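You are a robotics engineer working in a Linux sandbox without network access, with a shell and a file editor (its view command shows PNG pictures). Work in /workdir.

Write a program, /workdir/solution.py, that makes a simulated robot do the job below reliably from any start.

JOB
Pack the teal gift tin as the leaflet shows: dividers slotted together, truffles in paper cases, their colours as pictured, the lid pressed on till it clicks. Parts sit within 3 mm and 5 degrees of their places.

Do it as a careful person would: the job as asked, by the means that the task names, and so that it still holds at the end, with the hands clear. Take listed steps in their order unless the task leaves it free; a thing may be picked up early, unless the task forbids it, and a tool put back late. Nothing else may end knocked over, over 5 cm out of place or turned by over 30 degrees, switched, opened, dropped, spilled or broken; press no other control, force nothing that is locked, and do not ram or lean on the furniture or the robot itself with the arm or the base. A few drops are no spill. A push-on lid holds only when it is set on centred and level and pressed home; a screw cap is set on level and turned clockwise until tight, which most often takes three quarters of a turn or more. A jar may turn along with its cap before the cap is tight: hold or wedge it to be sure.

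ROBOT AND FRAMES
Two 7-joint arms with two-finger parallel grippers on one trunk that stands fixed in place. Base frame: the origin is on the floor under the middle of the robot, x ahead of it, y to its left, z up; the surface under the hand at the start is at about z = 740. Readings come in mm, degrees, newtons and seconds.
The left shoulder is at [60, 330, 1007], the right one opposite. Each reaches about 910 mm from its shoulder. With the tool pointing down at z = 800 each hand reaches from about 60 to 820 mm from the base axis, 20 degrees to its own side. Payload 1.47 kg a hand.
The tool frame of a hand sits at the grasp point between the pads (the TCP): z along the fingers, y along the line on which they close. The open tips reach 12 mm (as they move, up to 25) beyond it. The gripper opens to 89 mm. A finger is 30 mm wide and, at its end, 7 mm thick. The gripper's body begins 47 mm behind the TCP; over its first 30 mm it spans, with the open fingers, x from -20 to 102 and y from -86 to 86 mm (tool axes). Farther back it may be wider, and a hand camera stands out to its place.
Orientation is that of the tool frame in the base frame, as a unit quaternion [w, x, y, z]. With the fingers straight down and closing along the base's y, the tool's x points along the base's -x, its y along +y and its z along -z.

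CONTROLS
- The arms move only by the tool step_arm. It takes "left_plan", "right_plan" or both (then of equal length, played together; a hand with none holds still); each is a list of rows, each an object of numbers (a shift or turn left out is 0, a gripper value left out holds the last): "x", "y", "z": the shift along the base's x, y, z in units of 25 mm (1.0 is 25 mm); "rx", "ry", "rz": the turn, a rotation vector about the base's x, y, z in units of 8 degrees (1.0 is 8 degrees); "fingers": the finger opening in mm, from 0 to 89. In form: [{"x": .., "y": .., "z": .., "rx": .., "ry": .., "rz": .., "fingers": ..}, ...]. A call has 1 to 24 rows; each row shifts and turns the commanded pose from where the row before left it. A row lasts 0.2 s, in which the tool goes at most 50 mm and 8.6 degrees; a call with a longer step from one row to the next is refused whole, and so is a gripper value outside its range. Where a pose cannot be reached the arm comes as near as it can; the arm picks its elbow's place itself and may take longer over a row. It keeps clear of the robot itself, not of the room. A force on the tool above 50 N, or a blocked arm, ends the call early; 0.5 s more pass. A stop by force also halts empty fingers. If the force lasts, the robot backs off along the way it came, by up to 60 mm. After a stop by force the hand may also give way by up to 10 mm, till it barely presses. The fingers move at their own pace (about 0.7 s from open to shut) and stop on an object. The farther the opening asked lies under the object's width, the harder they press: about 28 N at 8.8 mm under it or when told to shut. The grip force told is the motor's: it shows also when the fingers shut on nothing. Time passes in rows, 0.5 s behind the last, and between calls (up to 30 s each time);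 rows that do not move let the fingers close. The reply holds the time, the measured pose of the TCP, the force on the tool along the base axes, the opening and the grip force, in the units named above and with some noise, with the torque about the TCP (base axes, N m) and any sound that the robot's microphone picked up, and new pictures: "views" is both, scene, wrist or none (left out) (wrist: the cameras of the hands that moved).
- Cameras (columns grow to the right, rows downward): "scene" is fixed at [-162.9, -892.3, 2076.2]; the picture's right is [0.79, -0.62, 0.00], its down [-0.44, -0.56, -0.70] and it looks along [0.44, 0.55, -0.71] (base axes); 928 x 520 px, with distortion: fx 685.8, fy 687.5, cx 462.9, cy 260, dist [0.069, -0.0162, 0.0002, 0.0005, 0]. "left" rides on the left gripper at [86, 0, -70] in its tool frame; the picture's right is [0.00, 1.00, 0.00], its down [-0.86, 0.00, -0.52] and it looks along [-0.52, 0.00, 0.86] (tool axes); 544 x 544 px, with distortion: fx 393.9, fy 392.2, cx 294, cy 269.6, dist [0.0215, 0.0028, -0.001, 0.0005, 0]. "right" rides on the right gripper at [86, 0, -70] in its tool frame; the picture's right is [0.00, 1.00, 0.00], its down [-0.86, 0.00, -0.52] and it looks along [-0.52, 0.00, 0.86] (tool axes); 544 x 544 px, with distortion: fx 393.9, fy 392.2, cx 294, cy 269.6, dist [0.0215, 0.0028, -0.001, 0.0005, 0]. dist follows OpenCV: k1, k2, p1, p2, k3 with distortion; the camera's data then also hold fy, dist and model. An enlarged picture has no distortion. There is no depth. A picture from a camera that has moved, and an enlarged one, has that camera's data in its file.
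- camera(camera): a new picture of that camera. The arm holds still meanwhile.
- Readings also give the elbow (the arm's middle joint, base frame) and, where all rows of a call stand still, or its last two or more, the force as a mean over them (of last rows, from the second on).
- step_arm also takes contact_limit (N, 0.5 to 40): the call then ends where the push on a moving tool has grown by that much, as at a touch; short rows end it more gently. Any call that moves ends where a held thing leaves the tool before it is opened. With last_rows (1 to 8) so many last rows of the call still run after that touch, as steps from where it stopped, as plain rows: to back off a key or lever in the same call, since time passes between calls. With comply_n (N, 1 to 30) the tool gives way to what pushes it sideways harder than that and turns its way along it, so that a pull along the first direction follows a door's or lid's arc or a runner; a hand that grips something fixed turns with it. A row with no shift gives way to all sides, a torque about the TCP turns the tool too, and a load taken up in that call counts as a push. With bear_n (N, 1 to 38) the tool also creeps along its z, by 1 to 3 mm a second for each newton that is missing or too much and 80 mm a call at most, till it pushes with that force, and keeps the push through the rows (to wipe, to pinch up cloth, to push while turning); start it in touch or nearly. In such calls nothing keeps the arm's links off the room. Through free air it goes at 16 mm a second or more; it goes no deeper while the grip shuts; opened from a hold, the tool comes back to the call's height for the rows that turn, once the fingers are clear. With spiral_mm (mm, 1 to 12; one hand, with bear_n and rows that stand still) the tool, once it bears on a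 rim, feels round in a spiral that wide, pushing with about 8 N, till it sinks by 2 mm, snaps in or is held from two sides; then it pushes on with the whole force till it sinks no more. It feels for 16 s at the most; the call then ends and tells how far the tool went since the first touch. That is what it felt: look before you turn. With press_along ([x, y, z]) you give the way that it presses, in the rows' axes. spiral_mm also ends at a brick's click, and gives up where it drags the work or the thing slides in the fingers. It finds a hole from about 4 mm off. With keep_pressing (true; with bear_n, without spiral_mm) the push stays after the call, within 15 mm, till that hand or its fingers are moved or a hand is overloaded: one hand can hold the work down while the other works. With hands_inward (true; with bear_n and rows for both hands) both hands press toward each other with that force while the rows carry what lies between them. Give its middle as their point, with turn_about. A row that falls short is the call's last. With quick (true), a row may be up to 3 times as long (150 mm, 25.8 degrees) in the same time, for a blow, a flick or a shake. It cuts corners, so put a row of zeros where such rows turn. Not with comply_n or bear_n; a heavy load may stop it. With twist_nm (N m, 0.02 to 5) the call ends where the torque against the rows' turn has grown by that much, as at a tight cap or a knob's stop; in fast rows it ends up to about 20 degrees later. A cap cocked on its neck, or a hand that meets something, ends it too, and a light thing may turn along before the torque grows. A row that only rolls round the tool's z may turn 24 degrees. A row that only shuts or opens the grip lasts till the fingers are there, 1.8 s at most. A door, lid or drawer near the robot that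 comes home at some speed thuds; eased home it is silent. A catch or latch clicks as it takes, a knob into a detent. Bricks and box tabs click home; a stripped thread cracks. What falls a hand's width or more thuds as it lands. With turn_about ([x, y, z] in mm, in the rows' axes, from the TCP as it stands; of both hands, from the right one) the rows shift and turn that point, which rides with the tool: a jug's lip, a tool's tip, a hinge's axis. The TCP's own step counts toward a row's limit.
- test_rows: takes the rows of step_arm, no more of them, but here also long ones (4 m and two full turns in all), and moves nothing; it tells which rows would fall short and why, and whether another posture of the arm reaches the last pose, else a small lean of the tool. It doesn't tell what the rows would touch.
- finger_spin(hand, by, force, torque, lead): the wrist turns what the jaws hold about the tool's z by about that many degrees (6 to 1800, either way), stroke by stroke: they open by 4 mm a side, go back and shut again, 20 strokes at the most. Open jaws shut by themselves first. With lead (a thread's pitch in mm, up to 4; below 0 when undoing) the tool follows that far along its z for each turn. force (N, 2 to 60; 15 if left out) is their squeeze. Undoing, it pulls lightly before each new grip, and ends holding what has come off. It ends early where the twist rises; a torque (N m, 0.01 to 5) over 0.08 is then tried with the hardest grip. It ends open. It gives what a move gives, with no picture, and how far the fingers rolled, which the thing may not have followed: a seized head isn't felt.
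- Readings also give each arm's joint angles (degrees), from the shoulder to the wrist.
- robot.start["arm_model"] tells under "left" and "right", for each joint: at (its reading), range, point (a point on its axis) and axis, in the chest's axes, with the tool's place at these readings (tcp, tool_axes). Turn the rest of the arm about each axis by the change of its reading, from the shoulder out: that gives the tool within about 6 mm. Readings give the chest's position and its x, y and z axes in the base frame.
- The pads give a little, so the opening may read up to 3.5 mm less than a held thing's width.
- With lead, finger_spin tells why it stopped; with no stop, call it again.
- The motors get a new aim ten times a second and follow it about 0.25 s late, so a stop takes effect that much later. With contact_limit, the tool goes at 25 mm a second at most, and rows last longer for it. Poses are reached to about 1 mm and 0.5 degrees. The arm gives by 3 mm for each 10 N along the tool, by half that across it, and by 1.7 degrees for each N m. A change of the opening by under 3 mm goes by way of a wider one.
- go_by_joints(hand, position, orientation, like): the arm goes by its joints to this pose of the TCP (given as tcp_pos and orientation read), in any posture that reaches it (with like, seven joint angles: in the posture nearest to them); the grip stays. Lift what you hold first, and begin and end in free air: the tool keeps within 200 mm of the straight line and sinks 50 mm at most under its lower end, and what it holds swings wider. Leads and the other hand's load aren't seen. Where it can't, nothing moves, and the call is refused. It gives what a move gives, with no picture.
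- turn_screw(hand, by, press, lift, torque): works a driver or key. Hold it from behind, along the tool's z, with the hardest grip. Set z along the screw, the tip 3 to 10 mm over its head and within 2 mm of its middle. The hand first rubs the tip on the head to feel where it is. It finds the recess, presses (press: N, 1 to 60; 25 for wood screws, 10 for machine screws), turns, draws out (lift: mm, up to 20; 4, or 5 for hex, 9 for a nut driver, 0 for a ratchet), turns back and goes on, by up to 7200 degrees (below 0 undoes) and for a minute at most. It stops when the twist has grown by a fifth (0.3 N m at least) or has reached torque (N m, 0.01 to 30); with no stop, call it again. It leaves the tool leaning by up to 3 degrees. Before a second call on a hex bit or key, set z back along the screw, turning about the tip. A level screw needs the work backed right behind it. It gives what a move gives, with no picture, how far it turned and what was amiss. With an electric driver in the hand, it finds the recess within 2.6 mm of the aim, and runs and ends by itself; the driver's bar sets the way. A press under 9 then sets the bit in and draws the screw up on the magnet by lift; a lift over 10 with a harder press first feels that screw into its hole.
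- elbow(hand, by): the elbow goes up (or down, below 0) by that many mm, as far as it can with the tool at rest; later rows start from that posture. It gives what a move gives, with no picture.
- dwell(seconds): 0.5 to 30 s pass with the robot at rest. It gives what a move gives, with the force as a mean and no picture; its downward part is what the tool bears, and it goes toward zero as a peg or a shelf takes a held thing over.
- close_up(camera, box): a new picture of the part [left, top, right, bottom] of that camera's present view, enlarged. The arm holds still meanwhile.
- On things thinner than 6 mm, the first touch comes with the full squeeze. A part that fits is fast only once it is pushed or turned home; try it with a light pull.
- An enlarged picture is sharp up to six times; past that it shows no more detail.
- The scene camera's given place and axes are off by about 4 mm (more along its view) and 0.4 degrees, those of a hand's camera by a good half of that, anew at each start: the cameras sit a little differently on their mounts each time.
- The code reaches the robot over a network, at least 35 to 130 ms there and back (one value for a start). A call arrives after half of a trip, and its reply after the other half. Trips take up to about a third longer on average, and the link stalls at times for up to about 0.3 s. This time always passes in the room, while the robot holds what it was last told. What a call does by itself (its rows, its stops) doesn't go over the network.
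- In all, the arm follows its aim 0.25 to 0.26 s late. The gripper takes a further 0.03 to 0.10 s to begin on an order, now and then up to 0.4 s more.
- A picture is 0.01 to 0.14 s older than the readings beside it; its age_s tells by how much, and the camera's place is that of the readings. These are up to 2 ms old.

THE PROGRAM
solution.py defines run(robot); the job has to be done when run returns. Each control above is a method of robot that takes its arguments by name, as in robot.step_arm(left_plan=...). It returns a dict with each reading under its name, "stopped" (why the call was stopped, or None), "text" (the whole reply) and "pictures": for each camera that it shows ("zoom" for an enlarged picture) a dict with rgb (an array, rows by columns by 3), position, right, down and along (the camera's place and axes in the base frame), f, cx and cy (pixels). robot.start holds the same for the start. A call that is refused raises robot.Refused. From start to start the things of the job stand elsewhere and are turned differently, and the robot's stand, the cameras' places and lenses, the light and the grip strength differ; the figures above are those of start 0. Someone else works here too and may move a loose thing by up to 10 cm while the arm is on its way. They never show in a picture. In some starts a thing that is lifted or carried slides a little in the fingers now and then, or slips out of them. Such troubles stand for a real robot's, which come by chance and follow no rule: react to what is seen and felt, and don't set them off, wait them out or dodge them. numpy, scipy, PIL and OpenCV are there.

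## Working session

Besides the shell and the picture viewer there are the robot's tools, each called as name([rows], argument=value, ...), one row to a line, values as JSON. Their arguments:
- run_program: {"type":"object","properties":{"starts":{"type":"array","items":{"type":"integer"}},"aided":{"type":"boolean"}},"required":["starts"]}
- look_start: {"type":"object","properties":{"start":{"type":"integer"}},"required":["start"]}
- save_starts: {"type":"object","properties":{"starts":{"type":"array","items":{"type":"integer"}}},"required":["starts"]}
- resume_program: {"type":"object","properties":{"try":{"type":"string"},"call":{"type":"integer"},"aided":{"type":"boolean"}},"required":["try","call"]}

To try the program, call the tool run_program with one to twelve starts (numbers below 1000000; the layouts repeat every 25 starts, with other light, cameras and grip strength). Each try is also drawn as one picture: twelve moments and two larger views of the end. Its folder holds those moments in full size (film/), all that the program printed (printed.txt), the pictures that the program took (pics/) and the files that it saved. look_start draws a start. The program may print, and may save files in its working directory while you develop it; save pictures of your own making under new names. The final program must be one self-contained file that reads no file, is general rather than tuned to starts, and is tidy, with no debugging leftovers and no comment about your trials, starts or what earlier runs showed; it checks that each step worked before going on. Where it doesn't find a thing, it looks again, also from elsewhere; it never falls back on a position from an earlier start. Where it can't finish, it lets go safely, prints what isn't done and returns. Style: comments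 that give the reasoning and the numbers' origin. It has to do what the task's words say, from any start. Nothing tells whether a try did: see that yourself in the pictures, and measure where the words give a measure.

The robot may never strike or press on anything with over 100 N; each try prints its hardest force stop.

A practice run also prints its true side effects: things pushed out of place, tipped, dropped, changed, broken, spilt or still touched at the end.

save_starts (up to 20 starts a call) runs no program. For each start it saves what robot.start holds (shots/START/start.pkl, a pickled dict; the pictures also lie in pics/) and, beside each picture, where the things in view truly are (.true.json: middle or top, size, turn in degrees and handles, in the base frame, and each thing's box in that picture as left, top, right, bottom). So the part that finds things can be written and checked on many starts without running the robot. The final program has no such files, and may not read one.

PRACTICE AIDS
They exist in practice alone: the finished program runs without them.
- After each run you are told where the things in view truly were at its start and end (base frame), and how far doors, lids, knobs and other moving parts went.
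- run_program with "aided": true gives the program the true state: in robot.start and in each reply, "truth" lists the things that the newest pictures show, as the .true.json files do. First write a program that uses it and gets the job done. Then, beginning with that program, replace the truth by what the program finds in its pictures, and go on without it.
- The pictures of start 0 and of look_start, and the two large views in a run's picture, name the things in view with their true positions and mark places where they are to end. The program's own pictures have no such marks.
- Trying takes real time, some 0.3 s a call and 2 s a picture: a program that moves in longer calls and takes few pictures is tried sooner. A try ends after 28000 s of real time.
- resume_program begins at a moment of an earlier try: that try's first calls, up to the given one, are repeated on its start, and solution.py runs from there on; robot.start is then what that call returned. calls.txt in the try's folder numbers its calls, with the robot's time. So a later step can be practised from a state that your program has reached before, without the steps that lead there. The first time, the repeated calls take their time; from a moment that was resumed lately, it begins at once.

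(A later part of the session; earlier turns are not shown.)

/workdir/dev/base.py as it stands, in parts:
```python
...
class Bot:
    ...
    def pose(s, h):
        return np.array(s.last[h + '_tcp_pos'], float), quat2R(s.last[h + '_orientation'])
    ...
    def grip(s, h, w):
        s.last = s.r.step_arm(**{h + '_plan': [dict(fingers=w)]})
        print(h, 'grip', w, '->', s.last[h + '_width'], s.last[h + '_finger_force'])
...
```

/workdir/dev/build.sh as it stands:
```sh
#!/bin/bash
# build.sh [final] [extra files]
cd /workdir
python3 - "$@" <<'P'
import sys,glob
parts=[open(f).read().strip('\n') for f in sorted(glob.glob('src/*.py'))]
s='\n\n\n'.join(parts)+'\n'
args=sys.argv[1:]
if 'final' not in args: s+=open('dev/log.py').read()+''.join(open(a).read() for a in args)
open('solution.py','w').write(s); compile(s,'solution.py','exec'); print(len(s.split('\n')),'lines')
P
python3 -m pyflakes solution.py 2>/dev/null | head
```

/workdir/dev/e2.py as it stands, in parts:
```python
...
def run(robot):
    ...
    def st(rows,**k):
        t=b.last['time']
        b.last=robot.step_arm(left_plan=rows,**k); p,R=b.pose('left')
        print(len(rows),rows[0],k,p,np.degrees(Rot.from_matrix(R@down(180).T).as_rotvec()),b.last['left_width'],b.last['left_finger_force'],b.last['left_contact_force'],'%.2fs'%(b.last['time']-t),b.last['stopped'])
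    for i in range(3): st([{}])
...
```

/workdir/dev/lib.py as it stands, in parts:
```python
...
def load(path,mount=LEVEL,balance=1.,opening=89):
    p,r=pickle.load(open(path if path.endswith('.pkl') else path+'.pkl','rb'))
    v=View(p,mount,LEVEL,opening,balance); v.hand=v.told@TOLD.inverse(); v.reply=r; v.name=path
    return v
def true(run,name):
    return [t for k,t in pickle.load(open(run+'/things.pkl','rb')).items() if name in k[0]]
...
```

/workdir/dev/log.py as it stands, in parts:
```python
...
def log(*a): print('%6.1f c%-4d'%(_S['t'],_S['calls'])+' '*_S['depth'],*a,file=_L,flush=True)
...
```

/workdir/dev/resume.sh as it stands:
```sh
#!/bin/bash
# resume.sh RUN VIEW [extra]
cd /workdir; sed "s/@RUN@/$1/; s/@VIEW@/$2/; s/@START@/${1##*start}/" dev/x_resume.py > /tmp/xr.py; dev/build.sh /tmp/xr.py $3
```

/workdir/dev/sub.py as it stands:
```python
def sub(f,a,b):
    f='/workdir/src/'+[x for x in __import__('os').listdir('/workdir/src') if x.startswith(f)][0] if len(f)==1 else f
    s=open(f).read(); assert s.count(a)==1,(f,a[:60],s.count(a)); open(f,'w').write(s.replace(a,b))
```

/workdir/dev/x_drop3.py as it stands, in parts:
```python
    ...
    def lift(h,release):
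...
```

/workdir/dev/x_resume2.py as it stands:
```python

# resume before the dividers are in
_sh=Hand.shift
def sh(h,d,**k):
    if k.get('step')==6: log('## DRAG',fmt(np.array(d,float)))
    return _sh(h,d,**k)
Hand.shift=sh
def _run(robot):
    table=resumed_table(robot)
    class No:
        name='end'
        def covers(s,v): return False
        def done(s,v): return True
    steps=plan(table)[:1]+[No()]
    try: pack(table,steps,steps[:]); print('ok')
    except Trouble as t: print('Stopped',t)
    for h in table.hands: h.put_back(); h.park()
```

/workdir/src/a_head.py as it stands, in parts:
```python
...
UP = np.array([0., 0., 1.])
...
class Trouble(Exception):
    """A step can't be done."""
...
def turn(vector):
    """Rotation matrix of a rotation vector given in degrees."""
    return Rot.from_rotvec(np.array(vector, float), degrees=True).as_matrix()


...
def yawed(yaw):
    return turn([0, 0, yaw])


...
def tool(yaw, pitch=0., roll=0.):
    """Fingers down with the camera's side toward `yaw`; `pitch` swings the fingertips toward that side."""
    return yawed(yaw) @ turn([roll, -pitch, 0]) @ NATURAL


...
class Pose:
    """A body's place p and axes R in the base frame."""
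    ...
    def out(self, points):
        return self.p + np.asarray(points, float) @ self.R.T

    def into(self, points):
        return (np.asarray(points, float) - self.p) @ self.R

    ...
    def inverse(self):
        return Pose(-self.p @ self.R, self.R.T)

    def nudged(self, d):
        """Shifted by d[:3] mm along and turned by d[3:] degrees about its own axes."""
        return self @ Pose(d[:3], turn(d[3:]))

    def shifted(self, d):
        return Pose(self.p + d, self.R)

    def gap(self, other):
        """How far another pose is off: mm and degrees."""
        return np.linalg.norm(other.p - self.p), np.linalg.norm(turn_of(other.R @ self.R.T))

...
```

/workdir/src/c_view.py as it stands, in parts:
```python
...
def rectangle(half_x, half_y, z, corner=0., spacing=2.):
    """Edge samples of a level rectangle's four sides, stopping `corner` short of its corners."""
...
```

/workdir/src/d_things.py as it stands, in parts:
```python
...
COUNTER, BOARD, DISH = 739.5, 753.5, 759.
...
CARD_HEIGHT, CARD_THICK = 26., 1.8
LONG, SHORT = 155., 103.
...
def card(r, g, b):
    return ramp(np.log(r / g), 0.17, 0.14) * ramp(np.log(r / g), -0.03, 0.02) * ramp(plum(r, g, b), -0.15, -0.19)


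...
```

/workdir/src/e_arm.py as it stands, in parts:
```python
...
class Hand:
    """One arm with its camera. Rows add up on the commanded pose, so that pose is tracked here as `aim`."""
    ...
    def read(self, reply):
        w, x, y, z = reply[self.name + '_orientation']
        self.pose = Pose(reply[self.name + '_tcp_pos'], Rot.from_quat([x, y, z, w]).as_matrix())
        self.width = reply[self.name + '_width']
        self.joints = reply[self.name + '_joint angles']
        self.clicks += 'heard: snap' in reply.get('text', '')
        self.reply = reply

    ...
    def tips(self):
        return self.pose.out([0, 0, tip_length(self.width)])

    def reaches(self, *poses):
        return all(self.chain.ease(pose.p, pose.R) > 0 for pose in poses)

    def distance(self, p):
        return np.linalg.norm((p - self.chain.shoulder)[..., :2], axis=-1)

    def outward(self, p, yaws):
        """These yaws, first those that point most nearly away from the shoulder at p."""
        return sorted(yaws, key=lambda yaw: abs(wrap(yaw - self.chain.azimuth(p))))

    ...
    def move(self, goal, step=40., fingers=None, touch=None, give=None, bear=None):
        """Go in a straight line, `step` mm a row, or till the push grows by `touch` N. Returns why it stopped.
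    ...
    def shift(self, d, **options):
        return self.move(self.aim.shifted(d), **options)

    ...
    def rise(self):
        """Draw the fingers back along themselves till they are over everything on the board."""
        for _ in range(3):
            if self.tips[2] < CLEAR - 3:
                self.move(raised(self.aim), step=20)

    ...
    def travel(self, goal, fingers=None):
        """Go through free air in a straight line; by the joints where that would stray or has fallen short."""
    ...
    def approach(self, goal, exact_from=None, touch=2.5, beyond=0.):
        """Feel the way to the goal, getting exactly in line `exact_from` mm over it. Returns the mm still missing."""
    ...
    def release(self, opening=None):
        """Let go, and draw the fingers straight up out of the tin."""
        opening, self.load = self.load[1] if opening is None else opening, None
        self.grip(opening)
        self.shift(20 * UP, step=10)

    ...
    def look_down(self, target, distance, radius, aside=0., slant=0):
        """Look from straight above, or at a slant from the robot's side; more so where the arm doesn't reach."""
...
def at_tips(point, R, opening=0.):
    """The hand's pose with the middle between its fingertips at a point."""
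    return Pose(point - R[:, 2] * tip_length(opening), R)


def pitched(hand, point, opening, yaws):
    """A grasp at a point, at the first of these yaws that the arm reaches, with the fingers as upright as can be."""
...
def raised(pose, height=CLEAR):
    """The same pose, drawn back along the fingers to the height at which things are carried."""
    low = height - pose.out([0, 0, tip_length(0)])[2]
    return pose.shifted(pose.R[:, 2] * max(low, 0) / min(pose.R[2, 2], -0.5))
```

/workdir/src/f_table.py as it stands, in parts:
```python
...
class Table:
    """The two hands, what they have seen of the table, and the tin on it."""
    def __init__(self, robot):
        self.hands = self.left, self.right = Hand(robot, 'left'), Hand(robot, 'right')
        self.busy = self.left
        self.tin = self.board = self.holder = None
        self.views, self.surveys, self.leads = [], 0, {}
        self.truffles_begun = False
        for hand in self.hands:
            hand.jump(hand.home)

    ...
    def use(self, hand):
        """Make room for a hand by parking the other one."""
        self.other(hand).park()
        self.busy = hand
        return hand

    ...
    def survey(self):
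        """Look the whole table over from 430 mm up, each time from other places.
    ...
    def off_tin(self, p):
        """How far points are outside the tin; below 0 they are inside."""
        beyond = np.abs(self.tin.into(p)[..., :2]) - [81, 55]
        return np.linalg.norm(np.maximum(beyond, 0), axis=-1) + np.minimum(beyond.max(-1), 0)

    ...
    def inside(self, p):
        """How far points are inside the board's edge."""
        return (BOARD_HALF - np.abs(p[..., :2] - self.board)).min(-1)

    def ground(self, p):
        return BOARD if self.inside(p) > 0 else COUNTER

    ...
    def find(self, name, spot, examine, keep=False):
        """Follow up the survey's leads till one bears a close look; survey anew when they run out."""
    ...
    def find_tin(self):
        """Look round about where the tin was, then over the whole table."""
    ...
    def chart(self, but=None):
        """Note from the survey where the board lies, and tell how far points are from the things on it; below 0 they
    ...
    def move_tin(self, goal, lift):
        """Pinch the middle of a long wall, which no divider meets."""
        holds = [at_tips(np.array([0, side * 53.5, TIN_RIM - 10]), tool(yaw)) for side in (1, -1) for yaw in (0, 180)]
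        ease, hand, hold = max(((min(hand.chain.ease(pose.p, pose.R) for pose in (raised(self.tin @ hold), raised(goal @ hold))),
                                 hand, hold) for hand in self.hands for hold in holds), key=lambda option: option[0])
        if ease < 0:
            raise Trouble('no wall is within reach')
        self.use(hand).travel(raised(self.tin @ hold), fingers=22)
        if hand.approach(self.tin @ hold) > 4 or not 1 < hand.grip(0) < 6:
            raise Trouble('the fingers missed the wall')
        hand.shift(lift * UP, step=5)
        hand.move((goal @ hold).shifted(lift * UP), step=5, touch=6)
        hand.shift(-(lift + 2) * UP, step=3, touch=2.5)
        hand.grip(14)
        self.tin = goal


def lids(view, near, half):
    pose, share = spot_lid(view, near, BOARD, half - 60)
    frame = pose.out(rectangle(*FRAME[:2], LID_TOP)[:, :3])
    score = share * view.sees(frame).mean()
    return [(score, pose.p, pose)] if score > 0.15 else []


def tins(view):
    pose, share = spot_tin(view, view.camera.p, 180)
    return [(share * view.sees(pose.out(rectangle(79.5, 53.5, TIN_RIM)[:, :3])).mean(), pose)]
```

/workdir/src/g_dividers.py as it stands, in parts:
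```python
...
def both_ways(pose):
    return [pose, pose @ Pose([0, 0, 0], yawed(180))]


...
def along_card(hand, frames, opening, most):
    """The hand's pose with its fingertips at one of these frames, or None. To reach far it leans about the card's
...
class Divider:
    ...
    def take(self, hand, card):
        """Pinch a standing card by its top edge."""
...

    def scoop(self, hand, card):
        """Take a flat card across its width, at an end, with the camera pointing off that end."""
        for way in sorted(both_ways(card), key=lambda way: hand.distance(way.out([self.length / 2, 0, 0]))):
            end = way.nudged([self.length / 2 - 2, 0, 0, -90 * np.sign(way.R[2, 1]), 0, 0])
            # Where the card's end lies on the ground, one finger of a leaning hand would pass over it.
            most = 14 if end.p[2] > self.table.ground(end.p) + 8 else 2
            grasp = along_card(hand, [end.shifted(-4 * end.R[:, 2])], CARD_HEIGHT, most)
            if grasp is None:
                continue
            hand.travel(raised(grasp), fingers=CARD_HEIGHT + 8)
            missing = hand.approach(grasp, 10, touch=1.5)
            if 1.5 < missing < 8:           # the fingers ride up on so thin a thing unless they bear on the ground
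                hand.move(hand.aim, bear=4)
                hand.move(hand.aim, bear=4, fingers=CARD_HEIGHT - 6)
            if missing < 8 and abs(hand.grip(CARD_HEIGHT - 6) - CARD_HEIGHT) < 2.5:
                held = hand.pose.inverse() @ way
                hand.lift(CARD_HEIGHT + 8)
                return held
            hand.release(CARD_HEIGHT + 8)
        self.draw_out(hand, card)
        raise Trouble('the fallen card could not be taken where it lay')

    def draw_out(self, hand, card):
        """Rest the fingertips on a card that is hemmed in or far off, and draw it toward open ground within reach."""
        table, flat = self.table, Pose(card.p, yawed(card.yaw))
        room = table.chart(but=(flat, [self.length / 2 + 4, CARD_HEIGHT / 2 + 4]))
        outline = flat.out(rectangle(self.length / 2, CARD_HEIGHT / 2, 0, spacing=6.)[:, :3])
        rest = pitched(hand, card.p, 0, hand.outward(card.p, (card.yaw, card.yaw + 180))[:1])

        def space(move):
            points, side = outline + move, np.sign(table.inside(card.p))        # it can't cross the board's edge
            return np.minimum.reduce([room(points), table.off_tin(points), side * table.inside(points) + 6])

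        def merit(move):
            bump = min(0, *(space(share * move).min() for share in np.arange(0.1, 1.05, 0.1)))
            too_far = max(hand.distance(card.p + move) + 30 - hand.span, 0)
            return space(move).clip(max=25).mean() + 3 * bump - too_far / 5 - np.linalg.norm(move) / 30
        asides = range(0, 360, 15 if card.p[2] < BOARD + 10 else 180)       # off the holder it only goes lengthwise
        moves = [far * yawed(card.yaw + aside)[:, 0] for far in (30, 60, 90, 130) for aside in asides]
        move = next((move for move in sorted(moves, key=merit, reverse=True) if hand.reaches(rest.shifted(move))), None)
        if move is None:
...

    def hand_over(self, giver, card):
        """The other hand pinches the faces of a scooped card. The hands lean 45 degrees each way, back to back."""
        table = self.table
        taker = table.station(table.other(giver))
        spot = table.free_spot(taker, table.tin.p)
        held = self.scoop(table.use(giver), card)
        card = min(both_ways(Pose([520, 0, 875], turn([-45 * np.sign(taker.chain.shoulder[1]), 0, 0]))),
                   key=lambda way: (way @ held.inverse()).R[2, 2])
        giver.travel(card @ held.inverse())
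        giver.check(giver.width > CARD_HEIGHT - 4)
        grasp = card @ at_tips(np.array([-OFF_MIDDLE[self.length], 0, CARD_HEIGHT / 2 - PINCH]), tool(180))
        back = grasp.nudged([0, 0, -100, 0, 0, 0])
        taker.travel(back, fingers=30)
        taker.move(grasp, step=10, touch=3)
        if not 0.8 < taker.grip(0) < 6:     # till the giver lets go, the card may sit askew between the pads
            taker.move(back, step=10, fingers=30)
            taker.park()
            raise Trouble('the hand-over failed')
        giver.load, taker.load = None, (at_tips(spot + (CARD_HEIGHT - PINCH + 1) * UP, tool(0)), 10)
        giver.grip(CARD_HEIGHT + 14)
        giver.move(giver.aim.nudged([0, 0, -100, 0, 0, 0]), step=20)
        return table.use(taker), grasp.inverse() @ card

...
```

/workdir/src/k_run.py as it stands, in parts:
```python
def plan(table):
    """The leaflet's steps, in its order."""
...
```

```bash
cd /workdir && cat > dev/x_scoop2.py <<'E'

def tru(p): 
    t=min([t for t in _S['truth'] if 'divider' in t['name']],key=lambda t:np.linalg.norm(np.array(t['centre'])-p)); return np.array(t['centre']),t['yaw'],t['tilt']
def state(h):
    r=h.reply; F=np.array(r['left_contact_force']); T=np.array(r['left_torque']); R=h.pose.R
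    return 'z%.2f roll%.2f pitch%.2f F%s T%s w%.1f'%(h.tips[2],np.degrees(R[2,1]),np.degrees(R[2,0]),(F@R).round(1),(T@R).round(2),h.width)
def _run(robot):
    table=Table(robot); steps=plan(table)
    table.find_tin(); table.chart()
    d=steps[1]; h,held=d.take(*table.find('divider',cards,d.examine,keep=True))
    spot=np.array(SPOT+[BOARD])
    g=Pose(spot+16*UP,yawed(90)@turn([30,0,0]))@held.inverse()
    h.travel(raised(g)); h.approach(g); h.release(30); h.rise(); p=spot
    for roll,pitch,bear in MODES:
        v=h.look_down(p,250,120); p,yaw,tilt=tru(p)
        way=max(both_ways(Pose(p,yawed(yaw))),key=lambda w:w.R[1,0])
        end=Pose(way.out([SHORT/2-2,0,0]),yawed(way.yaw)); end.p[2]=BOARD+.9
        grasp=end@at_tips(-4*UP,tool(0,pitch,roll=roll),CARD_HEIGHT)
        h.travel(raised(grasp),fingers=34); s0=state(h); m=h.approach(grasp,10,touch=1.5)
        h.move(h.aim,bear=bear); s1=state(h); h.move(h.aim,bear=bear,fingers=20); s2=state(h); h.grip(20); s3=state(h)
        at=h.aim
        h.shift(10*UP,step=5); h.shift(30*UP)
        log('RESULT',(roll,pitch,bear),p,yaw,'HELD' if h.width>24 else 'miss'); 
        for s in (s0,s1,s2): log('   S',s)
        if h.width>24: h.approach(at.shifted(1.5*UP)); h.release(34)
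        h.rise()
E
cat > /tmp/x1.py <<'E'

SPOT=[700,320]; MODES=[(0,0,4),(0,0,4),(1,0,4),(-1,0,4),(2,0,4),(-2,0,4),(0,2,4),(0,-2,4),(0,0,10),(0,0,4)]
E
dev/build.sh dev/x_scoop2.py /tmp/x1.py; grep -n "def tool" -A6 src/a_head.py; python3 -c "
import json,glob
for t in json.load(open(glob.glob('shots/0/pics/*scene*.true.json')[0])): print(t.get('name'),t.get('centre'))" 2>&1 | head -24
```

```text
2022 lines
51:def tool(yaw, pitch=0., roll=0.):
52-    """Fingers down with the camera's side toward `yaw`; `pitch` swings the fingertips toward that side."""
53-    return yawed(yaw) @ turn([roll, -pitch, 0]) @ NATURAL
54-
55-
56-def swing_between(a, b):
57-    """The shortest turn that takes direction a to direction b."""
Traceback (most recent call last):
  File "<string>", line 3, in <module>
    for t in json.load(open(glob.glob('shots/0/pics/*scene*.true.json')[0])): print(t.get('name'),t.get('centre'))
                                                                                    ^^^^^
AttributeError: 'str' object has no attribute 'get'
```

```bash
cd /workdir && sed -i 's/\[700,320\]/[735,300]/' /tmp/x1.py && dev/build.sh dev/x_scoop2.py /tmp/x1.py
```

```text
2022 lines
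```

run_program(starts=[0], aided=true)

```text
start 0: the program ran to its end; ended at 112 s after 61 calls; force stops 0; side effects: none; picture: runs/051_start0/film.png
truly, at the start (base frame, mm): gift tin middle [588.0, -62.0, 776.0], turned -179.0 degrees; long divider middle [795.0, 175.0, 771.0], turned -90.0 degrees; short divider middle [723.0, 175.0, 771.0], turned -90.0 degrees; short divider middle [759.0, 175.0, 771.0], turned -90.0 degrees; paper case middle [465.0, 100.0, 756.0], turned 130.0 degrees; dark truffle middle [714.0, -217.0, 774.0], turned -90.0 degrees; paper case middle [591.0, 116.0, 763.0], turned -127.0 degrees; coconut truffle middle [654.0, -217.0, 774.0], turned -40.0 degrees; paper case middle [519.0, 191.0, 763.0], turned 168.0 degrees; pistachio truffle middle [714.0, -333.0, 774.0], turned 10.0 degrees; paper case middle [860.0, 264.0, 757.0], turned -88.0 degrees; pistachio truffle middle [654.0, -275.0, 774.0], turned 60.0 degrees; paper case middle [517.0, 271.0, 763.0], turned 146.0 degrees; coconut truffle middle [654.0, -333.0, 774.0], turned 110.0 degrees; paper case middle [650.0, 337.0, 763.0], turned 91.0 degrees; dark truffle middle [714.0, -275.0, 774.0], turned 160.0 degrees
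truly, at the end (base frame, mm): gift tin middle [573.0, -60.0, 776.0], turned -180.0 degrees; long divider middle [793.0, 175.0, 771.0], turned -90.0 degrees; short divider middle [720.0, 175.0, 771.0], turned -90.0 degrees; short divider middle [757.0, 177.0, 771.0], turned -90.0 degrees; paper case middle [465.0, 100.0, 756.0], turned 130.0 degrees; dark truffle middle [714.0, -217.0, 774.0], turned -90.0 degrees; paper case middle [591.0, 116.0, 763.0], turned -127.0 degrees; coconut truffle middle [654.0, -217.0, 774.0], turned -40.0 degrees; paper case middle [519.0, 191.0, 763.0], turned 168.0 degrees; pistachio truffle middle [714.0, -333.0, 774.0], turned 10.0 degrees; paper case middle [860.0, 264.0, 757.0], turned -88.0 degrees; pistachio truffle middle [654.0, -275.0, 774.0], turned 60.0 degrees; paper case middle [517.0, 271.0, 763.0], turned 146.0 degrees; coconut truffle middle [654.0, -333.0, 774.0], turned 110.0 degrees; paper case middle [650.0, 337.0, 763.0], turned 91.0 degrees; dark truffle middle [714.0, -275.0, 774.0], turned 160.0 degrees
lf.rise()
    ~~~~~~~~~^^
  File "solution.py", line 815, in rise
    self.move(raised(self.aim), step=20)
    ~~~~~~~~~^^^^^^^^^^^^^^^^^^^^^^^^^^^
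  File "solution.py", line 1985, in mv
    r=_mv(h,goal,*a,**k)
  File "solution.py", line 789, in move
    self.catch_up()
    ~~~~~~~~~~~~~^^
  File "solution.py", line 761, in catch_up
    self.check(self.grip(max(before - 4, 0)) > max(before - 2, 0.8))
    ~~~~~~~~~~^^^^^^^^^^^^^^^^^^^^^^^^^^^^^^^^^^^^^^^^^^^^^^^^^^^^^^
  File "solution.py", line 881, in check
    raise Trouble('the fingers are empty')
<run_path>.Trouble: the fingers are empty

t=112 calls=61 pics=13
```

```bash
cd /workdir && grep -E "RESULT|   S " $(ls -d runs/*_start0 | tail -1)/log.txt | cut -c13-150
```

```text
(no output)
```

```bash
cd /workdir && python3 - <<'E'
exec(open('dev/sub.py').read())
sub('dev/x_scoop2.py',"""    d=steps[1]; h,held=d.take(*table.find('divider',cards,d.examine,keep=True))
    spot=np.array(SPOT+[BOARD])
    g=Pose(spot+16*UP,yawed(90)@turn([30,0,0]))@held.inverse()
    h.travel(raised(g)); h.approach(g); h.release(30); h.rise(); p=spot
""","""    spot=np.array(SPOT+[BOARD])
    for _ in range(4):
      try:
        d=steps[1]; h,held=d.take(*table.find('divider',cards,d.examine,keep=True))
        g=Pose(spot+16*UP,yawed((h.pose@held).yaw))@held.inverse(); g=Pose(spot+16*UP,turn([0,-30,0]))@Pose(g.p-spot-16*UP,g.R)
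        h.travel(raised(g)); h.approach(g); h.release(30); h.rise(); p=spot; break
      except Trouble as t: print(t)
""")
E
dev/build.sh dev/x_scoop2.py /tmp/x1.py
```

```text
2025 lines
```

run_program(starts=[0], aided=true)

```text
start 0: the program ran to its end; ended at 384 s after 210 calls; force stops 0; side effects: none; picture: runs/052_start0/film.png
truly, at the start (base frame, mm): gift tin middle [588.0, -62.0, 776.0], turned -179.0 degrees; long divider middle [795.0, 175.0, 771.0], turned -90.0 degrees; short divider middle [723.0, 175.0, 771.0], turned -90.0 degrees; short divider middle [759.0, 175.0, 771.0], turned -90.0 degrees; paper case middle [465.0, 100.0, 756.0], turned 130.0 degrees; dark truffle middle [714.0, -217.0, 774.0], turned -90.0 degrees; paper case middle [591.0, 116.0, 763.0], turned -127.0 degrees; coconut truffle middle [654.0, -217.0, 774.0], turned -40.0 degrees; paper case middle [519.0, 191.0, 763.0], turned 168.0 degrees; pistachio truffle middle [714.0, -333.0, 774.0], turned 10.0 degrees; paper case middle [860.0, 264.0, 757.0], turned -88.0 degrees; pistachio truffle middle [654.0, -275.0, 774.0], turned 60.0 degrees; paper case middle [517.0, 271.0, 763.0], turned 146.0 degrees; coconut truffle middle [654.0, -333.0, 774.0], turned 110.0 degrees; paper case middle [650.0, 337.0, 763.0], turned 91.0 degrees; dark truffle middle [714.0, -275.0, 774.0], turned 160.0 degrees
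truly, at the end (base frame, mm): gift tin middle [572.0, -59.0, 776.0], turned -180.0 degrees; long divider middle [792.0, 176.0, 771.0], turned -89.0 degrees; short divider middle [721.0, 175.0, 771.0], turned -90.0 degrees; short divider middle [741.0, 299.0, 755.0], turned -95.0 degrees; paper case middle [465.0, 100.0, 756.0], turned 130.0 degrees; dark truffle middle [714.0, -217.0, 774.0], turned -90.0 degrees; paper case middle [591.0, 116.0, 763.0], turned -127.0 degrees; coconut truffle middle [654.0, -217.0, 774.0], turned -40.0 degrees; paper case middle [519.0, 191.0, 763.0], turned 168.0 degrees; pistachio truffle middle [714.0, -333.0, 774.0], turned 10.0 degrees; paper case middle [860.0, 264.0, 757.0], turned -88.0 degrees; pistachio truffle middle [654.0, -275.0, 774.0], turned 60.0 degrees; paper case middle [517.0, 271.0, 763.0], turned 146.0 degrees; coconut truffle middle [654.0, -333.0, 774.0], turned 110.0 degrees; paper case middle [650.0, 337.0, 763.0], turned 91.0 degrees; dark truffle middle [714.0, -275.0, 774.0], turned 160.0 degrees
t=384 calls=210 pics=23
```

```bash
cd /workdir && grep -E "RESULT|   S " $(ls -d runs/*_start0 | tail -1)/log.txt | cut -c13-150
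```

```text
 RESULT (0, 0, 4) [731. 301. 755.] -93.0 miss
    S z836.36 roll0.00 pitch-0.16 F[0.2 0.1 0.8] T[-0.03  0.    0.05] w33.6
    S z754.16 roll0.00 pitch0.00 F[-0.4 -2.7 -3.9] T[ 0.06  0.03 -0.01] w33.6
    S z755.91 roll0.32 pitch0.01 F[ 0.5 -0.2 -4.4] T[-0.   -0.04  0.01] w20.0
 RESULT (0, 0, 4) [732. 301. 755.] -93.0 miss
    S z834.06 roll-0.24 pitch-0.09 F[-0.1 -0.2  0.3] T[-0.   -0.03  0.  ] w33.6
    S z754.26 roll-0.08 pitch0.08 F[-0.  -0.7 -3.6] T[-0.03  0.01 -0.03] w33.6
    S z755.72 roll-0.24 pitch-0.09 F[ 0.   0.4 -3.8] T[-0.07 -0.01  0.02] w20.9
 RESULT (1, 0, 4) [732. 301. 755.] -93.0 miss
    S z834.36 roll-1.13 pitch-0.03 F[0.1 0.3 0.6] T[0. 0. 0.] w33.6
    S z754.09 roll-0.73 pitch0.06 F[ 1.1 -0.  -4.8] T[-0.05 -0.02  0.03] w34.1
    S z755.91 roll-0.73 pitch-0.10 F[ 0.4  1.1 -4.2] T[-0.   -0.   -0.03] w19.8
 RESULT (-1, 0, 4) [733. 301. 755.] -93.0 miss
    S z835.01 roll1.05 pitch-0.06 F[-0.1 -1.   0.4] T[-0.04  0.    0.  ] w34.3
    S z754.56 roll1.14 pitch-0.13 F[-0.4 -2.  -3.9] T[ 0.14  0.01 -0.  ] w34.9
    S z755.81 roll1.22 pitch-0.05 F[ 0.6  0.7 -3.8] T[ 0.05 -0.01 -0.02] w19.4
 RESULT (2, 0, 4) [734. 300. 755.] -94.0 miss
    S z834.78 roll-1.79 pitch0.26 F[-0.4  0.3 -0.4] T[0.   0.04 0.01] w33.7
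    S z754.37 roll-1.55 pitch0.19 F[ 0.2 -0.9 -3.4] T[-0.08 -0.04  0.03] w33.7
    S z755.92 roll-1.62 pitch-0.06 F[ 0.4  0.6 -3.4] T[-0.03 -0.04  0.  ] w19.6
 RESULT (-2, 0, 4) [734. 300. 755.] -93.0 miss
    S z834.32 roll2.11 pitch0.05 F[-0.7 -1.1 -0.2] T[ 0.03 -0.   -0.  ] w34.2
    S z754.95 roll2.02 pitch0.13 F[ 0.6 -2.3 -4.7] T[ 0.23 -0.03 -0.  ] w34.7
    S z756.13 roll2.18 pitch0.14 F[ 0.8  0.5 -4.3] T[ 0.07 -0.02 -0.01] w19.9
 RESULT (0, 2, 4) [736. 300. 755.] -93.0 miss
    S z833.50 roll-0.13 pitch1.86 F[ 0.8  0.4 -1.5] T[-0.02  0.    0.04] w34.0
    S z754.58 roll-0.13 pitch1.86 F[ 0.4 -3.2 -3.8] T[ 0.05 -0.06  0.  ] w33.7
    S z756.22 roll0.20 pitch1.71 F[-0.6  0.6 -5.4] T[-0.   -0.06 -0.01] w20.3
 RESULT (0, -2, 4) [737. 299. 755.] -94.0 miss
    S z833.98 roll-0.10 pitch-1.95 F[ 0.7 -0.  -0. ] T[-0.03 -0.01 -0.01] w33.8
    S z754.62 roll-0.02 pitch-1.86 F[-1.  -2.4 -5.4] T[ 0.02  0.04 -0.07] w34.3
    S z755.92 roll0.07 pitch-2.11 F[ 0.1  0.6 -3.6] T[-0.03  0.03  0.01] w19.4
 RESULT (0, 0, 10) [738. 299. 755.] -95.0 miss
    S z834.00 roll-0.42 pitch0.22 F[-0.3  0.1  0.9] T[-0.02 -0.03 -0.01] w34.2
    S z754.15 roll0.16 pitch0.01 F[-2.1 -0.8 -8.3] T[ 0.16 -0.05 -0.  ] w33.5
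    S z755.81 roll0.40 pitch0.10 F[-1.  -1.5 -9.4] T[ 0.12 -0.07  0.01] w20.0
 RESULT (0, 0, 4) [740. 299. 755.] -95.0 miss
    S z834.41 roll0.24 pitch0.09 F[ 0.2 -0.5 -0. ] T[-0.03 -0.01  0.01] w34.4
    S z754.34 roll0.24 pitch0.09 F[-0.3 -1.1 -4.6] T[ 0.14 -0.03  0.03] w34.7
    S z755.81 roll0.40 pitch0.10 F[-0.3 -0.5 -4.5] T[ 0.01 -0.03 -0.02] w19.5
```

```bash
cd /workdir && grep -n -B8 "RESULT" runs/052_start0/log.txt | head -12 | cut -c1-120; grep -l RESULT runs/*/log.txt; python3 - <<'E'
s=open('dev/x_scoop2.py').read()
a=s.index("    table=Table(robot)"); b=s.index("    for roll,pitch,bear")
s=s[:a]+"""    now=robot.start; robot.start=pickle.load(open('/workdir/shots/0/start.pkl','rb')); h=Hand(robot,'left'); h.read(now); h.aim=Pose(h.pose.p,h.pose.R); p=np.array([731,301,755.]); h.rise()
"""+s[b:]
s=s.replace("grasp=end@at_tips(-4*UP,tool(0,pitch,roll=roll),CARD_HEIGHT)","grasp=end@at_tips(np.array([0 if pitch>0 else -22,0,-4+15*abs(np.sin(np.radians(pitch)))]),tool(0,pitch,roll=roll),CARD_HEIGHT)\n        if not h.reaches(grasp,raised(grasp)): log('RESULT unreachable',pitch); continue")
open('dev/x_scoop3.py','w').write(s)
E
cat > /tmp/x1.py <<'E'

MODES=[(0,8,4),(0,15,4),(0,25,4),(0,35,4),(0,-12,4),(0,15,2),(0,25,2)]
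E
dev/build.sh dev/x_scoop3.py /tmp/x1.py; sed -n 1,40p dev/log.py | cut -c1-200
```

```text
17-  91.6 c52   > take the first short divider left <756.5,175.6,771.0 y-90.0 t0.0>
18- 102.0 c56    = approach left <756.5,199.6,799.3 y-90.0 t0.0> 13.00 -> 0.14 err [0.5 0. ]
19- 103.5 c57    = grip left 0 -> 1.70 24.6N
20- 106.6 c59   = take -> (left <24.1,0.0,28.3 y0.0 t0.0>) 
21- 112.5 c61   = approach left <720.8,324.1,794.0 y-89.9 t30.0> -> 0.24 err [0.3 0.5]
22- 114.0 c62   = grip left 30 -> 30.30 0.1N
23- 138.8 c75   = approach left <733.6,350.4,775.3 y87.0 t0.0> 10 -> 3.35 err [0.5 0.4]
24- 142.8 c78   = grip left 20 -> 20.00 0.4N
25: 145.5 c80   RESULT (0, 0, 4) [731. 301. 755.] -93.0 miss
26- 145.5 c80      S z836.36 roll0.00 pitch-0.16 F[0.2 0.1 0.8] T[-0.03  0.    0.05] w33.6
27- 145.5 c80      S z754.16 roll0.00 pitch0.00 F[-0.4 -2.7 -3.9] T[ 0.06  0.03 -0.01] w33.6
28- 145.5 c80      S z755.91 roll0.32 pitch0.01 F[ 0.5 -0.2 -4.4] T[-0.   -0.04  0.01] w20.0
runs/032_start4/log.txt
runs/033_start4/log.txt
runs/052_start0/log.txt
2018 lines

# ---- dev logging (not part of the final program)
import pickle, traceback, os, functools
np.set_printoptions(suppress=True,precision=2,linewidth=200)
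_L=open('log.txt','w'); _S=dict(n=0,t=0.,calls=0,truth={},depth=0)
def log(*a): print('%6.1f c%-4d'%(_S['t'],_S['calls'])+' '*_S['depth'],*a,file=_L,flush=True)
def fmt(x):
    if isinstance(x,Pose): return '<%.1f,%.1f,%.1f y%.1f t%.1f>'%(*x.p,x.yaw,min(x.tilt,180-x.tilt) if x.R[2,2]<0 else x.tilt)
    if isinstance(x,Hand): return x.name
    if isinstance(x,View): return 'v%03d'%getattr(x,'n',-1)
    if isinstance(x,(tuple,list)): return '('+' '.join(fmt(y) for y in x[:7])+')'
    if isinstance(x,(float,np.floating)): return '%.2f'%x
    if isinstance(x,np.ndarray): return str(x.round(1)) if x.size<7 else 'arr'
    if callable(x): return x.__name__
    if hasattr(x,'table'): return x.name
    if isinstance(x,Table): return ''
    return str(x)[:60]
def wrap_fn(owner,name,pre=False,post=None):
    f=getattr(owner,name) if owner else globals()[name]
    @functools.wraps(f)
    def g(*a,**k):
        if pre: log('>',name,*map(fmt,a)); _S['depth']+=1
        try: r=f(*a,**k)
        except Exception as e:
            if pre: _S['depth']-=1; log('!',name,repr(e))
            raise
        if pre: _S['depth']-=1
        if not pre or r is not None or post: log('=',name,*([] if pre else map(fmt,a)),'->',fmt(r),post(*a) if post else '')
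        return r
    setattr(owner,name,g) if owner else globals().__setitem__(name,g)
def rel_truth(table):
    T=_S['truth']; tin=[t for t in T if t['name']=='gift tin'] if T else []
    if not tin: return ''
    P=Pose(np.array(tin[0]['centre'])-[0,0,22.5],table.tin.R); out='TRUE tin %s y%s (est-true %s);'%(tin[0]['centre'],tin[0]['yaw'],(table.tin.p-P.p)[:2].round(1))
    for t in T:
        q=P.into(t['centre'])
        if t is not tin[0] and abs(q[0])<90 and abs(q[1])<64:
            if 'divider' in t['name']: out+=' %s%s y%d t%d'%(t['name'][0],q.round(0).astype(int),wrap(t['yaw']-P.yaw,90),t['tilt'])
            else: c=MIDDLES[np.argmin(np.linalg.norm(MIDDLES[:,:2]-q[:2],axis=1))]; out+=' %s%s%s'%(t['name'][:2],(q-c).round(0).astype(int),'t%d'%t['tilt'] if t['tilt'] else '')
    return out
```

resume_program(try="052_start0", call=80, aided=true)

```text
start 0: the program ran to its end; ended at 375 s after 132 calls; force stops 0; side effects: none; picture: runs/053_start0/film.png
truly, at the start (base frame, mm): gift tin middle [588.0, -62.0, 776.0], turned -179.0 degrees; long divider middle [795.0, 175.0, 771.0], turned -90.0 degrees; short divider middle [723.0, 175.0, 771.0], turned -90.0 degrees; short divider middle [759.0, 175.0, 771.0], turned -90.0 degrees; paper case middle [465.0, 100.0, 756.0], turned 130.0 degrees; dark truffle middle [714.0, -217.0, 774.0], turned -90.0 degrees; paper case middle [591.0, 116.0, 763.0], turned -127.0 degrees; coconut truffle middle [654.0, -217.0, 774.0], turned -40.0 degrees; paper case middle [519.0, 191.0, 763.0], turned 168.0 degrees; pistachio truffle middle [714.0, -333.0, 774.0], turned 10.0 degrees; paper case middle [860.0, 264.0, 757.0], turned -88.0 degrees; pistachio truffle middle [654.0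, -275.0, 774.0], turned 60.0 degrees; paper case middle [517.0, 271.0, 763.0], turned 146.0 degrees; coconut truffle middle [654.0, -333.0, 774.0], turned 110.0 degrees; paper case middle [650.0, 337.0, 763.0], turned 91.0 degrees; dark truffle middle [714.0, -275.0, 774.0], turned 160.0 degrees
truly, at the end (base frame, mm): gift tin middle [572.0, -59.0, 776.0], turned -180.0 degrees; long divider middle [792.0, 176.0, 771.0], turned -90.0 degrees; short divider middle [721.0, 175.0, 771.0], turned -90.0 degrees; short divider middle [735.0, 306.0, 755.0], turned -91.0 degrees; paper case middle [465.0, 100.0, 756.0], turned 130.0 degrees; dark truffle middle [714.0, -217.0, 774.0], turned -90.0 degrees; paper case middle [591.0, 116.0, 763.0], turned -127.0 degrees; coconut truffle middle [654.0, -217.0, 774.0], turned -40.0 degrees; paper case middle [519.0, 191.0, 763.0], turned 168.0 degrees; pistachio truffle middle [714.0, -333.0, 774.0], turned 10.0 degrees; paper case middle [860.0, 264.0, 757.0], turned -88.0 degrees; pistachio truffle middle [654.0, -275.0, 774.0], turned 60.0 degrees; paper case middle [517.0, 271.0, 763.0], turned 146.0 degrees; coconut truffle middle [654.0, -333.0, 774.0], turned 110.0 degrees; paper case middle [650.0, 337.0, 763.0], turned 91.0 degrees; dark truffle middle [714.0, -275.0, 774.0], turned 160.0 degrees
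t=374 calls=132 pics=7
```

```bash
cd /workdir && grep -E "RESULT|   S " $(ls -d runs/*_start0 | tail -1)/log.txt | cut -c13-150; grep -E "fit_fallen|approach|RESULT" runs/033_start4/log.txt | head -9 | cut -c1-170
```

```text
 RESULT (0, 8, 4) [732. 301. 755.] -93.0 HELD
    S z833.07 roll-0.13 pitch8.00 F[ 0.5  0.5 -0.3] T[ 0.    0.01 -0.01] w34.6
    S z756.27 roll-0.13 pitch7.84 F[-0.4 -1.8 -4.9] T[ 0.05 -0.08  0.05] w34.8
    S z756.39 roll-0.14 pitch8.00 F[ 0.7 -2.8 -4.8] T[ 0.01 -0.05  0.03] w26.0
 RESULT (0, 15, 4) [733. 301. 755.] -93.0 HELD
    S z835.41 roll0.18 pitch14.55 F[-0.3  0.1 -0.1] T[ 0.03  0.03 -0.02] w34.3
    S z757.99 roll0.17 pitch14.40 F[-0.2 -0.5 -4.6] T[ 0.09 -0.04  0.  ] w34.3
    S z758.03 roll0.09 pitch14.32 F[ 0.4 -1.4 -2.7] T[ 0.1  -0.03  0.02] w26.0
 RESULT (0, 25, 4) [734. 302. 755.] -93.0 HELD
    S z834.77 roll0.16 pitch24.22 F[-0.3 -0.2  0.4] T[ 0.02 -0.02 -0.02] w33.9
    S z760.38 roll0.05 pitch24.15 F[ 0.1 -1.  -4.1] T[ 0.1  -0.03  0.02] w34.3
    S z760.45 roll0.13 pitch24.08 F[ 2.  -0.5 -4.5] T[ 0.08 -0.05 -0.02] w26.0
 RESULT (0, 35, 4) [734. 302. 755.] -93.0 HELD
    S z834.46 roll0.08 pitch32.78 F[ 0.1 -0.   0.2] T[0.   0.02 0.01] w33.8
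    S z762.86 roll0.16 pitch32.72 F[ 1.5 -1.6 -4.3] T[ 0.06 -0.01  0.07] w34.1
    S z762.67 roll0.21 pitch32.64 F[ 2.1 -0.2 -4. ] T[ 0.06 -0.02  0.04] w25.9
 RESULT (0, -12, 4) [736. 302. 755.] -93.0 HELD
    S z834.79 roll0.14 pitch-11.93 F[ 0.5 -0.7 -0.5] T[ 0.04  0.04 -0.02] w33.6
    S z757.27 roll0.24 pitch-11.69 F[-0.3 -0.  -4. ] T[ 0.12  0.02 -0.01] w33.6
    S z757.37 roll0.14 pitch-11.61 F[ 0.1  0.6 -3.1] T[0.03 0.02 0.03] w26.2
 RESULT (0, 15, 2) [736. 301. 755.] -92.0 HELD
    S z832.94 roll-0.12 pitch14.46 F[ 0.  -0.6  0.5] T[-0.    0.02  0.02] w33.5
    S z758.04 roll-0.12 pitch14.46 F[ 0.5 -1.  -3.9] T[ 0.   -0.02  0.03] w33.5
    S z758.15 roll-0.04 pitch14.39 F[ 0.1 -0.2 -3.4] T[ 0.01 -0.02  0.  ] w26.1
 RESULT (0, 25, 2) [737. 301. 755.] -92.0 miss
    S z834.50 roll-0.09 pitch24.20 F[0.8 0.2 0.4] T[0.01 0.02 0.01] w34.5
    S z760.56 roll0.07 pitch24.20 F[ 0.9  0.1 -2.3] T[-0.   -0.02 -0.  ] w33.9
    S z760.55 roll-0.01 pitch24.13 F[ 0.7 -0.3 -2.8] T[ 0.01 -0.    0.  ] w25.7
  97.9 c48    = approach left <709.0,248.7,799.3 y-89.9 t0.0> 13.00 -> -0.46 err [0.3 0.2]
 122.0 c54   = approach left <502.1,136.0,793.0 y90.0 t30.0> -> 1.13 err [0.5 0.5]
 134.2 c61   = fit_fallen (v015 v016) (<493.9,159.3,752.9 y-91.7 t89.0> 0.98) TRUE short divider [494.0, 160.0, 755.0] y88.0 t90
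 145.3 c65   = approach left <495.3,208.8,775.3 y88.3 t0.0> 10 -> 3.55 err [-0.5  0.3]
 149.3 c69   RESULT ('up', 0.0) touch z 754.4 f 0.8; after 755.8 [-1.1, -0.3, 3.9] w 19.8 lifted w 19.8 [493.0, 160.0, 755.0] 90
 152.1 c70   = approach left <494.9,208.0,780.3 y88.3 t0.0> -> 0.60 err [-1.3  1.3]
 163.8 c77   = fit_fallen (v018 v019) (<503.1,160.0,753.0 y102.2 t89.0> 0.98) TRUE short divider [503.0, 161.0, 755.0] y102.0 t90
 181.1 c87   = approach left <492.6,208.4,775.3 y102.2 t0.0> 10 -> 3.45 err [ 0.6 -0.3]
 186.6 c92   RESULT ('up', -0.6) touch z 754.3 f -0.2; after 754.4 [-2.1, 0.7, 5.9] w 25.7 lifted w 25.7 [504.0, 161.0, 793.0] 91
```

```bash
cd /workdir && sed -n 75,118p src/a_head.py && cat > /tmp/e.py <<'E'
exec(open('dev/sub.py').read())
s=open('src/g_dividers.py').read()
a=s.index("    def scoop("); b=s.index("    def hand_over(")
new='''    def scoop(self, hand, card):
        """Take a flat card across its width, at an end, with the camera pointing off that end.

        Square fingertips ride up on so thin a thing, so they slant by 10 degrees and take it with their corners.
        """
        for way in sorted(both_ways(card), key=lambda way: hand.distance(way.out([self.length / 2, 0, 0]))):
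            end = way.nudged([self.length / 2 - 14, 0, 0, -90 * np.sign(way.R[2, 1]), 0, 0])
            tips = [end.nudged([0, 0, -4, 0, -10 * side, 0]).nudged([15 * side, 0, 0, 0, 0, 0]) for side in (1, -1)]
            if end.p[2] > self.table.ground(end.p) + 10:
                grasp = along_card(hand, tips[:1], CARD_HEIGHT, 14)
            else:                           # on the ground, one finger of a leaning hand would pass over the card
                grasp = along_card(hand, tips, CARD_HEIGHT, 0)
            if grasp is None:
                continue
            hand.travel(raised(grasp), fingers=CARD_HEIGHT + 8)
            missing = hand.approach(grasp, 10, touch=1.5)
            if 1.5 < missing < 8:           # they are on the ground, and have to stay there as they shut
                hand.move(hand.aim, bear=4)
                hand.move(hand.aim, bear=4, fingers=CARD_HEIGHT - 6)
            if missing < 8 and abs(hand.grip(CARD_HEIGHT - 6) - CARD_HEIGHT) < 2.5:
                held = hand.pose.inverse() @ way
                hand.lift(CARD_HEIGHT + 8)
                return held
            hand.release(CARD_HEIGHT + 8)
        self.draw_out(hand, card)
        raise Trouble('the fallen card could not be taken where it lay')

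    def draw_out(self, hand, card):
        """Rest the fingertips on a card that is hemmed in or far off, and draw an end to open ground within reach."""
        table, flat, grounded = self.table, Pose(card.p, yawed(card.yaw)), card.p[2] < BOARD + 11
        if grounded and table.draw_holder_from(hand, card.p):
            return
        table.survey()
        room = table.chart(but=(flat, [self.length / 2 + 4, CARD_HEIGHT / 2 + 4]))
        # On the holder a card would tip if pressed at an end, and can only go lengthwise.
        out = (self.length / 2 - 16) * grounded
        outline = rectangle(self.length / 2, CARD_HEIGHT / 2, 0, spacing=6.)[:, :3] - [out, 0, 0]
        fingers = rectangle(20, 35, 0, spacing=6.)[:, :3] + [self.length / 2 - out, 0, 0]
        moves = [np.r_[far * yawed(aside)[:, 0], 0, 0, spin] for far in (40, 70, 100) for aside in range(-90, 91, 15)
                 for spin in range(-40, 41, 20) if grounded or (far, aside, spin) == (40, 0, 0)]

        def space(points):                  # the card can't cross the board's edge
            return min(room(points).min(), table.off_tin(points).min(), (np.sign(table.inside(card.p)) * table.inside(points)).min() + 6)

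        def merit(spot, move):
            bump = min(0, *(space(spot.nudged(share * move).out(outline)) for share in np.arange(0.1, 1.05, 0.1)))
            then = spot.nudged(move).out(fingers)
            too_far = max(hand.distance(then.mean(0)) + 35 - hand.span, 0)
            return min(room(spot.p)[0], 20) + min(space(then), 15) + 3 * bump - too_far / 2 - np.abs(move).sum() / 40
        spot, move = max(((way.nudged([out, 0, 0, 0, 0, 0]), move) for way in both_ways(flat) for move in moves),
                         key=lambda option: merit(*option))
        yaw = hand.outward(spot.p, (spot.yaw, spot.yaw + 180))[0]
        rest, goal = pitched(hand, spot.p, 0, [yaw]), pitched(hand, spot.nudged(move).p, 0, [yaw + move[5]])
        table.use(hand).travel(raised(rest), fingers=0)
        hand.approach(rest, touch=1.5, beyond=4)
        hand.move(hand.aim, bear=4)
        hand.move(goal.shifted(hand.aim.p - rest.p), step=5, bear=4)
        hand.shift(20 * UP)

'''
open('src/g_dividers.py','w').write(s[:a]+new+s[b:])
sub('f',"""        self.truffles_begun = False
""","""        self.truffles_begun = self.holder_moved = False
""")
sub('f',"""        hand.grip(14)
        self.tin = goal
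""","""        hand.grip(14)
        self.tin = goal

    def draw_holder_from(self, hand, p):
        \"\"\"If p is right behind the holder, slide that 35 mm off; but only once, as it has to stay within 5 cm.

        It is gripped across its 68 mm, between its middle slot and the back one, which the long card has left.
        \"\"\"
        if self.holder is None or self.holder_moved:
            return False
        back = Pose(self.holder.p, yawed(hand.outward(self.holder.p, (self.holder.yaw - 90, self.holder.yaw + 90))[0]))
        if not (45 < back.into(p)[0] < 80 and abs(back.into(p)[1]) < 70):
            return False
        grasp = pitched(hand, back.out([25, 0, -6]), 68, [back.yaw])
        hand.travel(raised(grasp), fingers=84)
        hand.move(grasp, step=5, touch=2.5)
        self.holder_moved = True
        if hand.pose.gap(grasp)[0] < 4 and hand.grip(62) > 64:
            hand.shift(-35 * back.R[:, 0], step=4, touch=6)
        hand.release(80)
        return True
""")
E
python3 /tmp/e.py; sed -i "s/^_sh=Hand.shift/_mv2=Hand.move\ndef mv2(h,g,**k):\n    if k.get('bear') and k.get('step')==5: log('## DRAG',fmt(h.aim),fmt(g))\n    return _mv2(h,g,**k)\nHand.move=mv2\n_sh=Hand.shift/" dev/x_resume2.py dev/x_drop3.py; dev/resume.sh 047_start100 26 dev/x_resume2.py
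```

```text
class Pose:
    """A body's place p and axes R in the base frame."""

    def __init__(self, p, R):
        self.p, self.R = np.array(p, float), R

    def out(self, points):
        return self.p + np.asarray(points, float) @ self.R.T

    def into(self, points):
        return (np.asarray(points, float) - self.p) @ self.R

    def __matmul__(self, other):
        return Pose(self.out(other.p), self.R @ other.R)

    def inverse(self):
        return Pose(-self.p @ self.R, self.R.T)

    def nudged(self, d):
        """Shifted by d[:3] mm along and turned by d[3:] degrees about its own axes."""
        return self @ Pose(d[:3], turn(d[3:]))

    def shifted(self, d):
        return Pose(self.p + d, self.R)

    def gap(self, other):
        """How far another pose is off: mm and degrees."""
        return np.linalg.norm(other.p - self.p), np.linalg.norm(turn_of(other.R @ self.R.T))

    @property
    def yaw(self):
        return heading(self.R[:, 0])

    @property
    def tilt(self):
        return np.degrees(np.arccos(np.clip(self.R[2, 2], -1, 1)))


LEVEL = Pose([0, 0, 0], np.eye(3))
2071 lines
```

resume_program(try="046_start100", call=121, aided=true)

```text
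start 100: the program ran to its end; ended at 514 s after 173 calls; force stops 0; side effects: none; picture: runs/054_start100/film.png
truly, at the start (base frame, mm): gift tin middle [588.0, -62.0, 776.0], turned -179.0 degrees; long divider middle [795.0, 175.0, 771.0], turned -90.0 degrees; short divider middle [723.0, 175.0, 771.0], turned -90.0 degrees; short divider middle [759.0, 175.0, 771.0], turned -90.0 degrees; paper case middle [465.0, 100.0, 756.0], turned 130.0 degrees; dark truffle middle [714.0, -217.0, 774.0], turned -90.0 degrees; paper case middle [591.0, 116.0, 763.0], turned -127.0 degrees; coconut truffle middle [654.0, -217.0, 774.0], turned -40.0 degrees; paper case middle [519.0, 191.0, 763.0], turned 168.0 degrees; pistachio truffle middle [714.0, -333.0, 774.0], turned 10.0 degrees; paper case middle [860.0, 264.0, 757.0], turned -88.0 degrees; pistachio truffle middle [654.0, -275.0, 774.0], turned 60.0 degrees; paper case middle [517.0, 271.0, 763.0], turned 146.0 degrees; coconut truffle middle [654.0, -333.0, 774.0], turned 110.0 degrees; paper case middle [650.0, 337.0, 763.0], turned 91.0 degrees; dark truffle middle [714.0, -275.0, 774.0], turned 160.0 degrees
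truly, at the end (base frame, mm): gift tin middle [573.0, -61.0, 776.0], turned 180.0 degrees; long divider middle [573.0, -60.0, 773.0], turned 0.0 degrees; short divider middle [688.0, 173.0, 771.0], turned -88.0 degrees; short divider middle [724.0, 175.0, 771.0], turned -88.0 degrees; paper case middle [465.0, 100.0, 756.0], turned 130.0 degrees; dark truffle middle [714.0, -217.0, 774.0], turned -90.0 degrees; paper case middle [591.0, 116.0, 763.0], turned -127.0 degrees; coconut truffle middle [654.0, -217.0, 774.0], turned -40.0 degrees; paper case middle [519.0, 191.0, 763.0], turned 168.0 degrees; pistachio truffle middle [714.0, -333.0, 774.0], turned 10.0 degrees; paper case middle [860.0, 264.0, 757.0], turned -88.0 degrees; pistachio truffle middle [654.0, -275.0, 774.0], turned 60.0 degrees; paper case middle [517.0, 271.0, 763.0], turned 146.0 degrees; coconut truffle middle [654.0, -333.0, 774.0], turned 110.0 degrees; paper case middle [650.0, 337.0, 763.0], turned 91.0 degrees; dark truffle middle [714.0, -275.0, 774.0], turned 160.0 degrees
the long divider: the fallen card could not be taken where it lay
the long divider: the fallen card could not be taken where it lay
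ok
t=514 calls=171 pics=31
```

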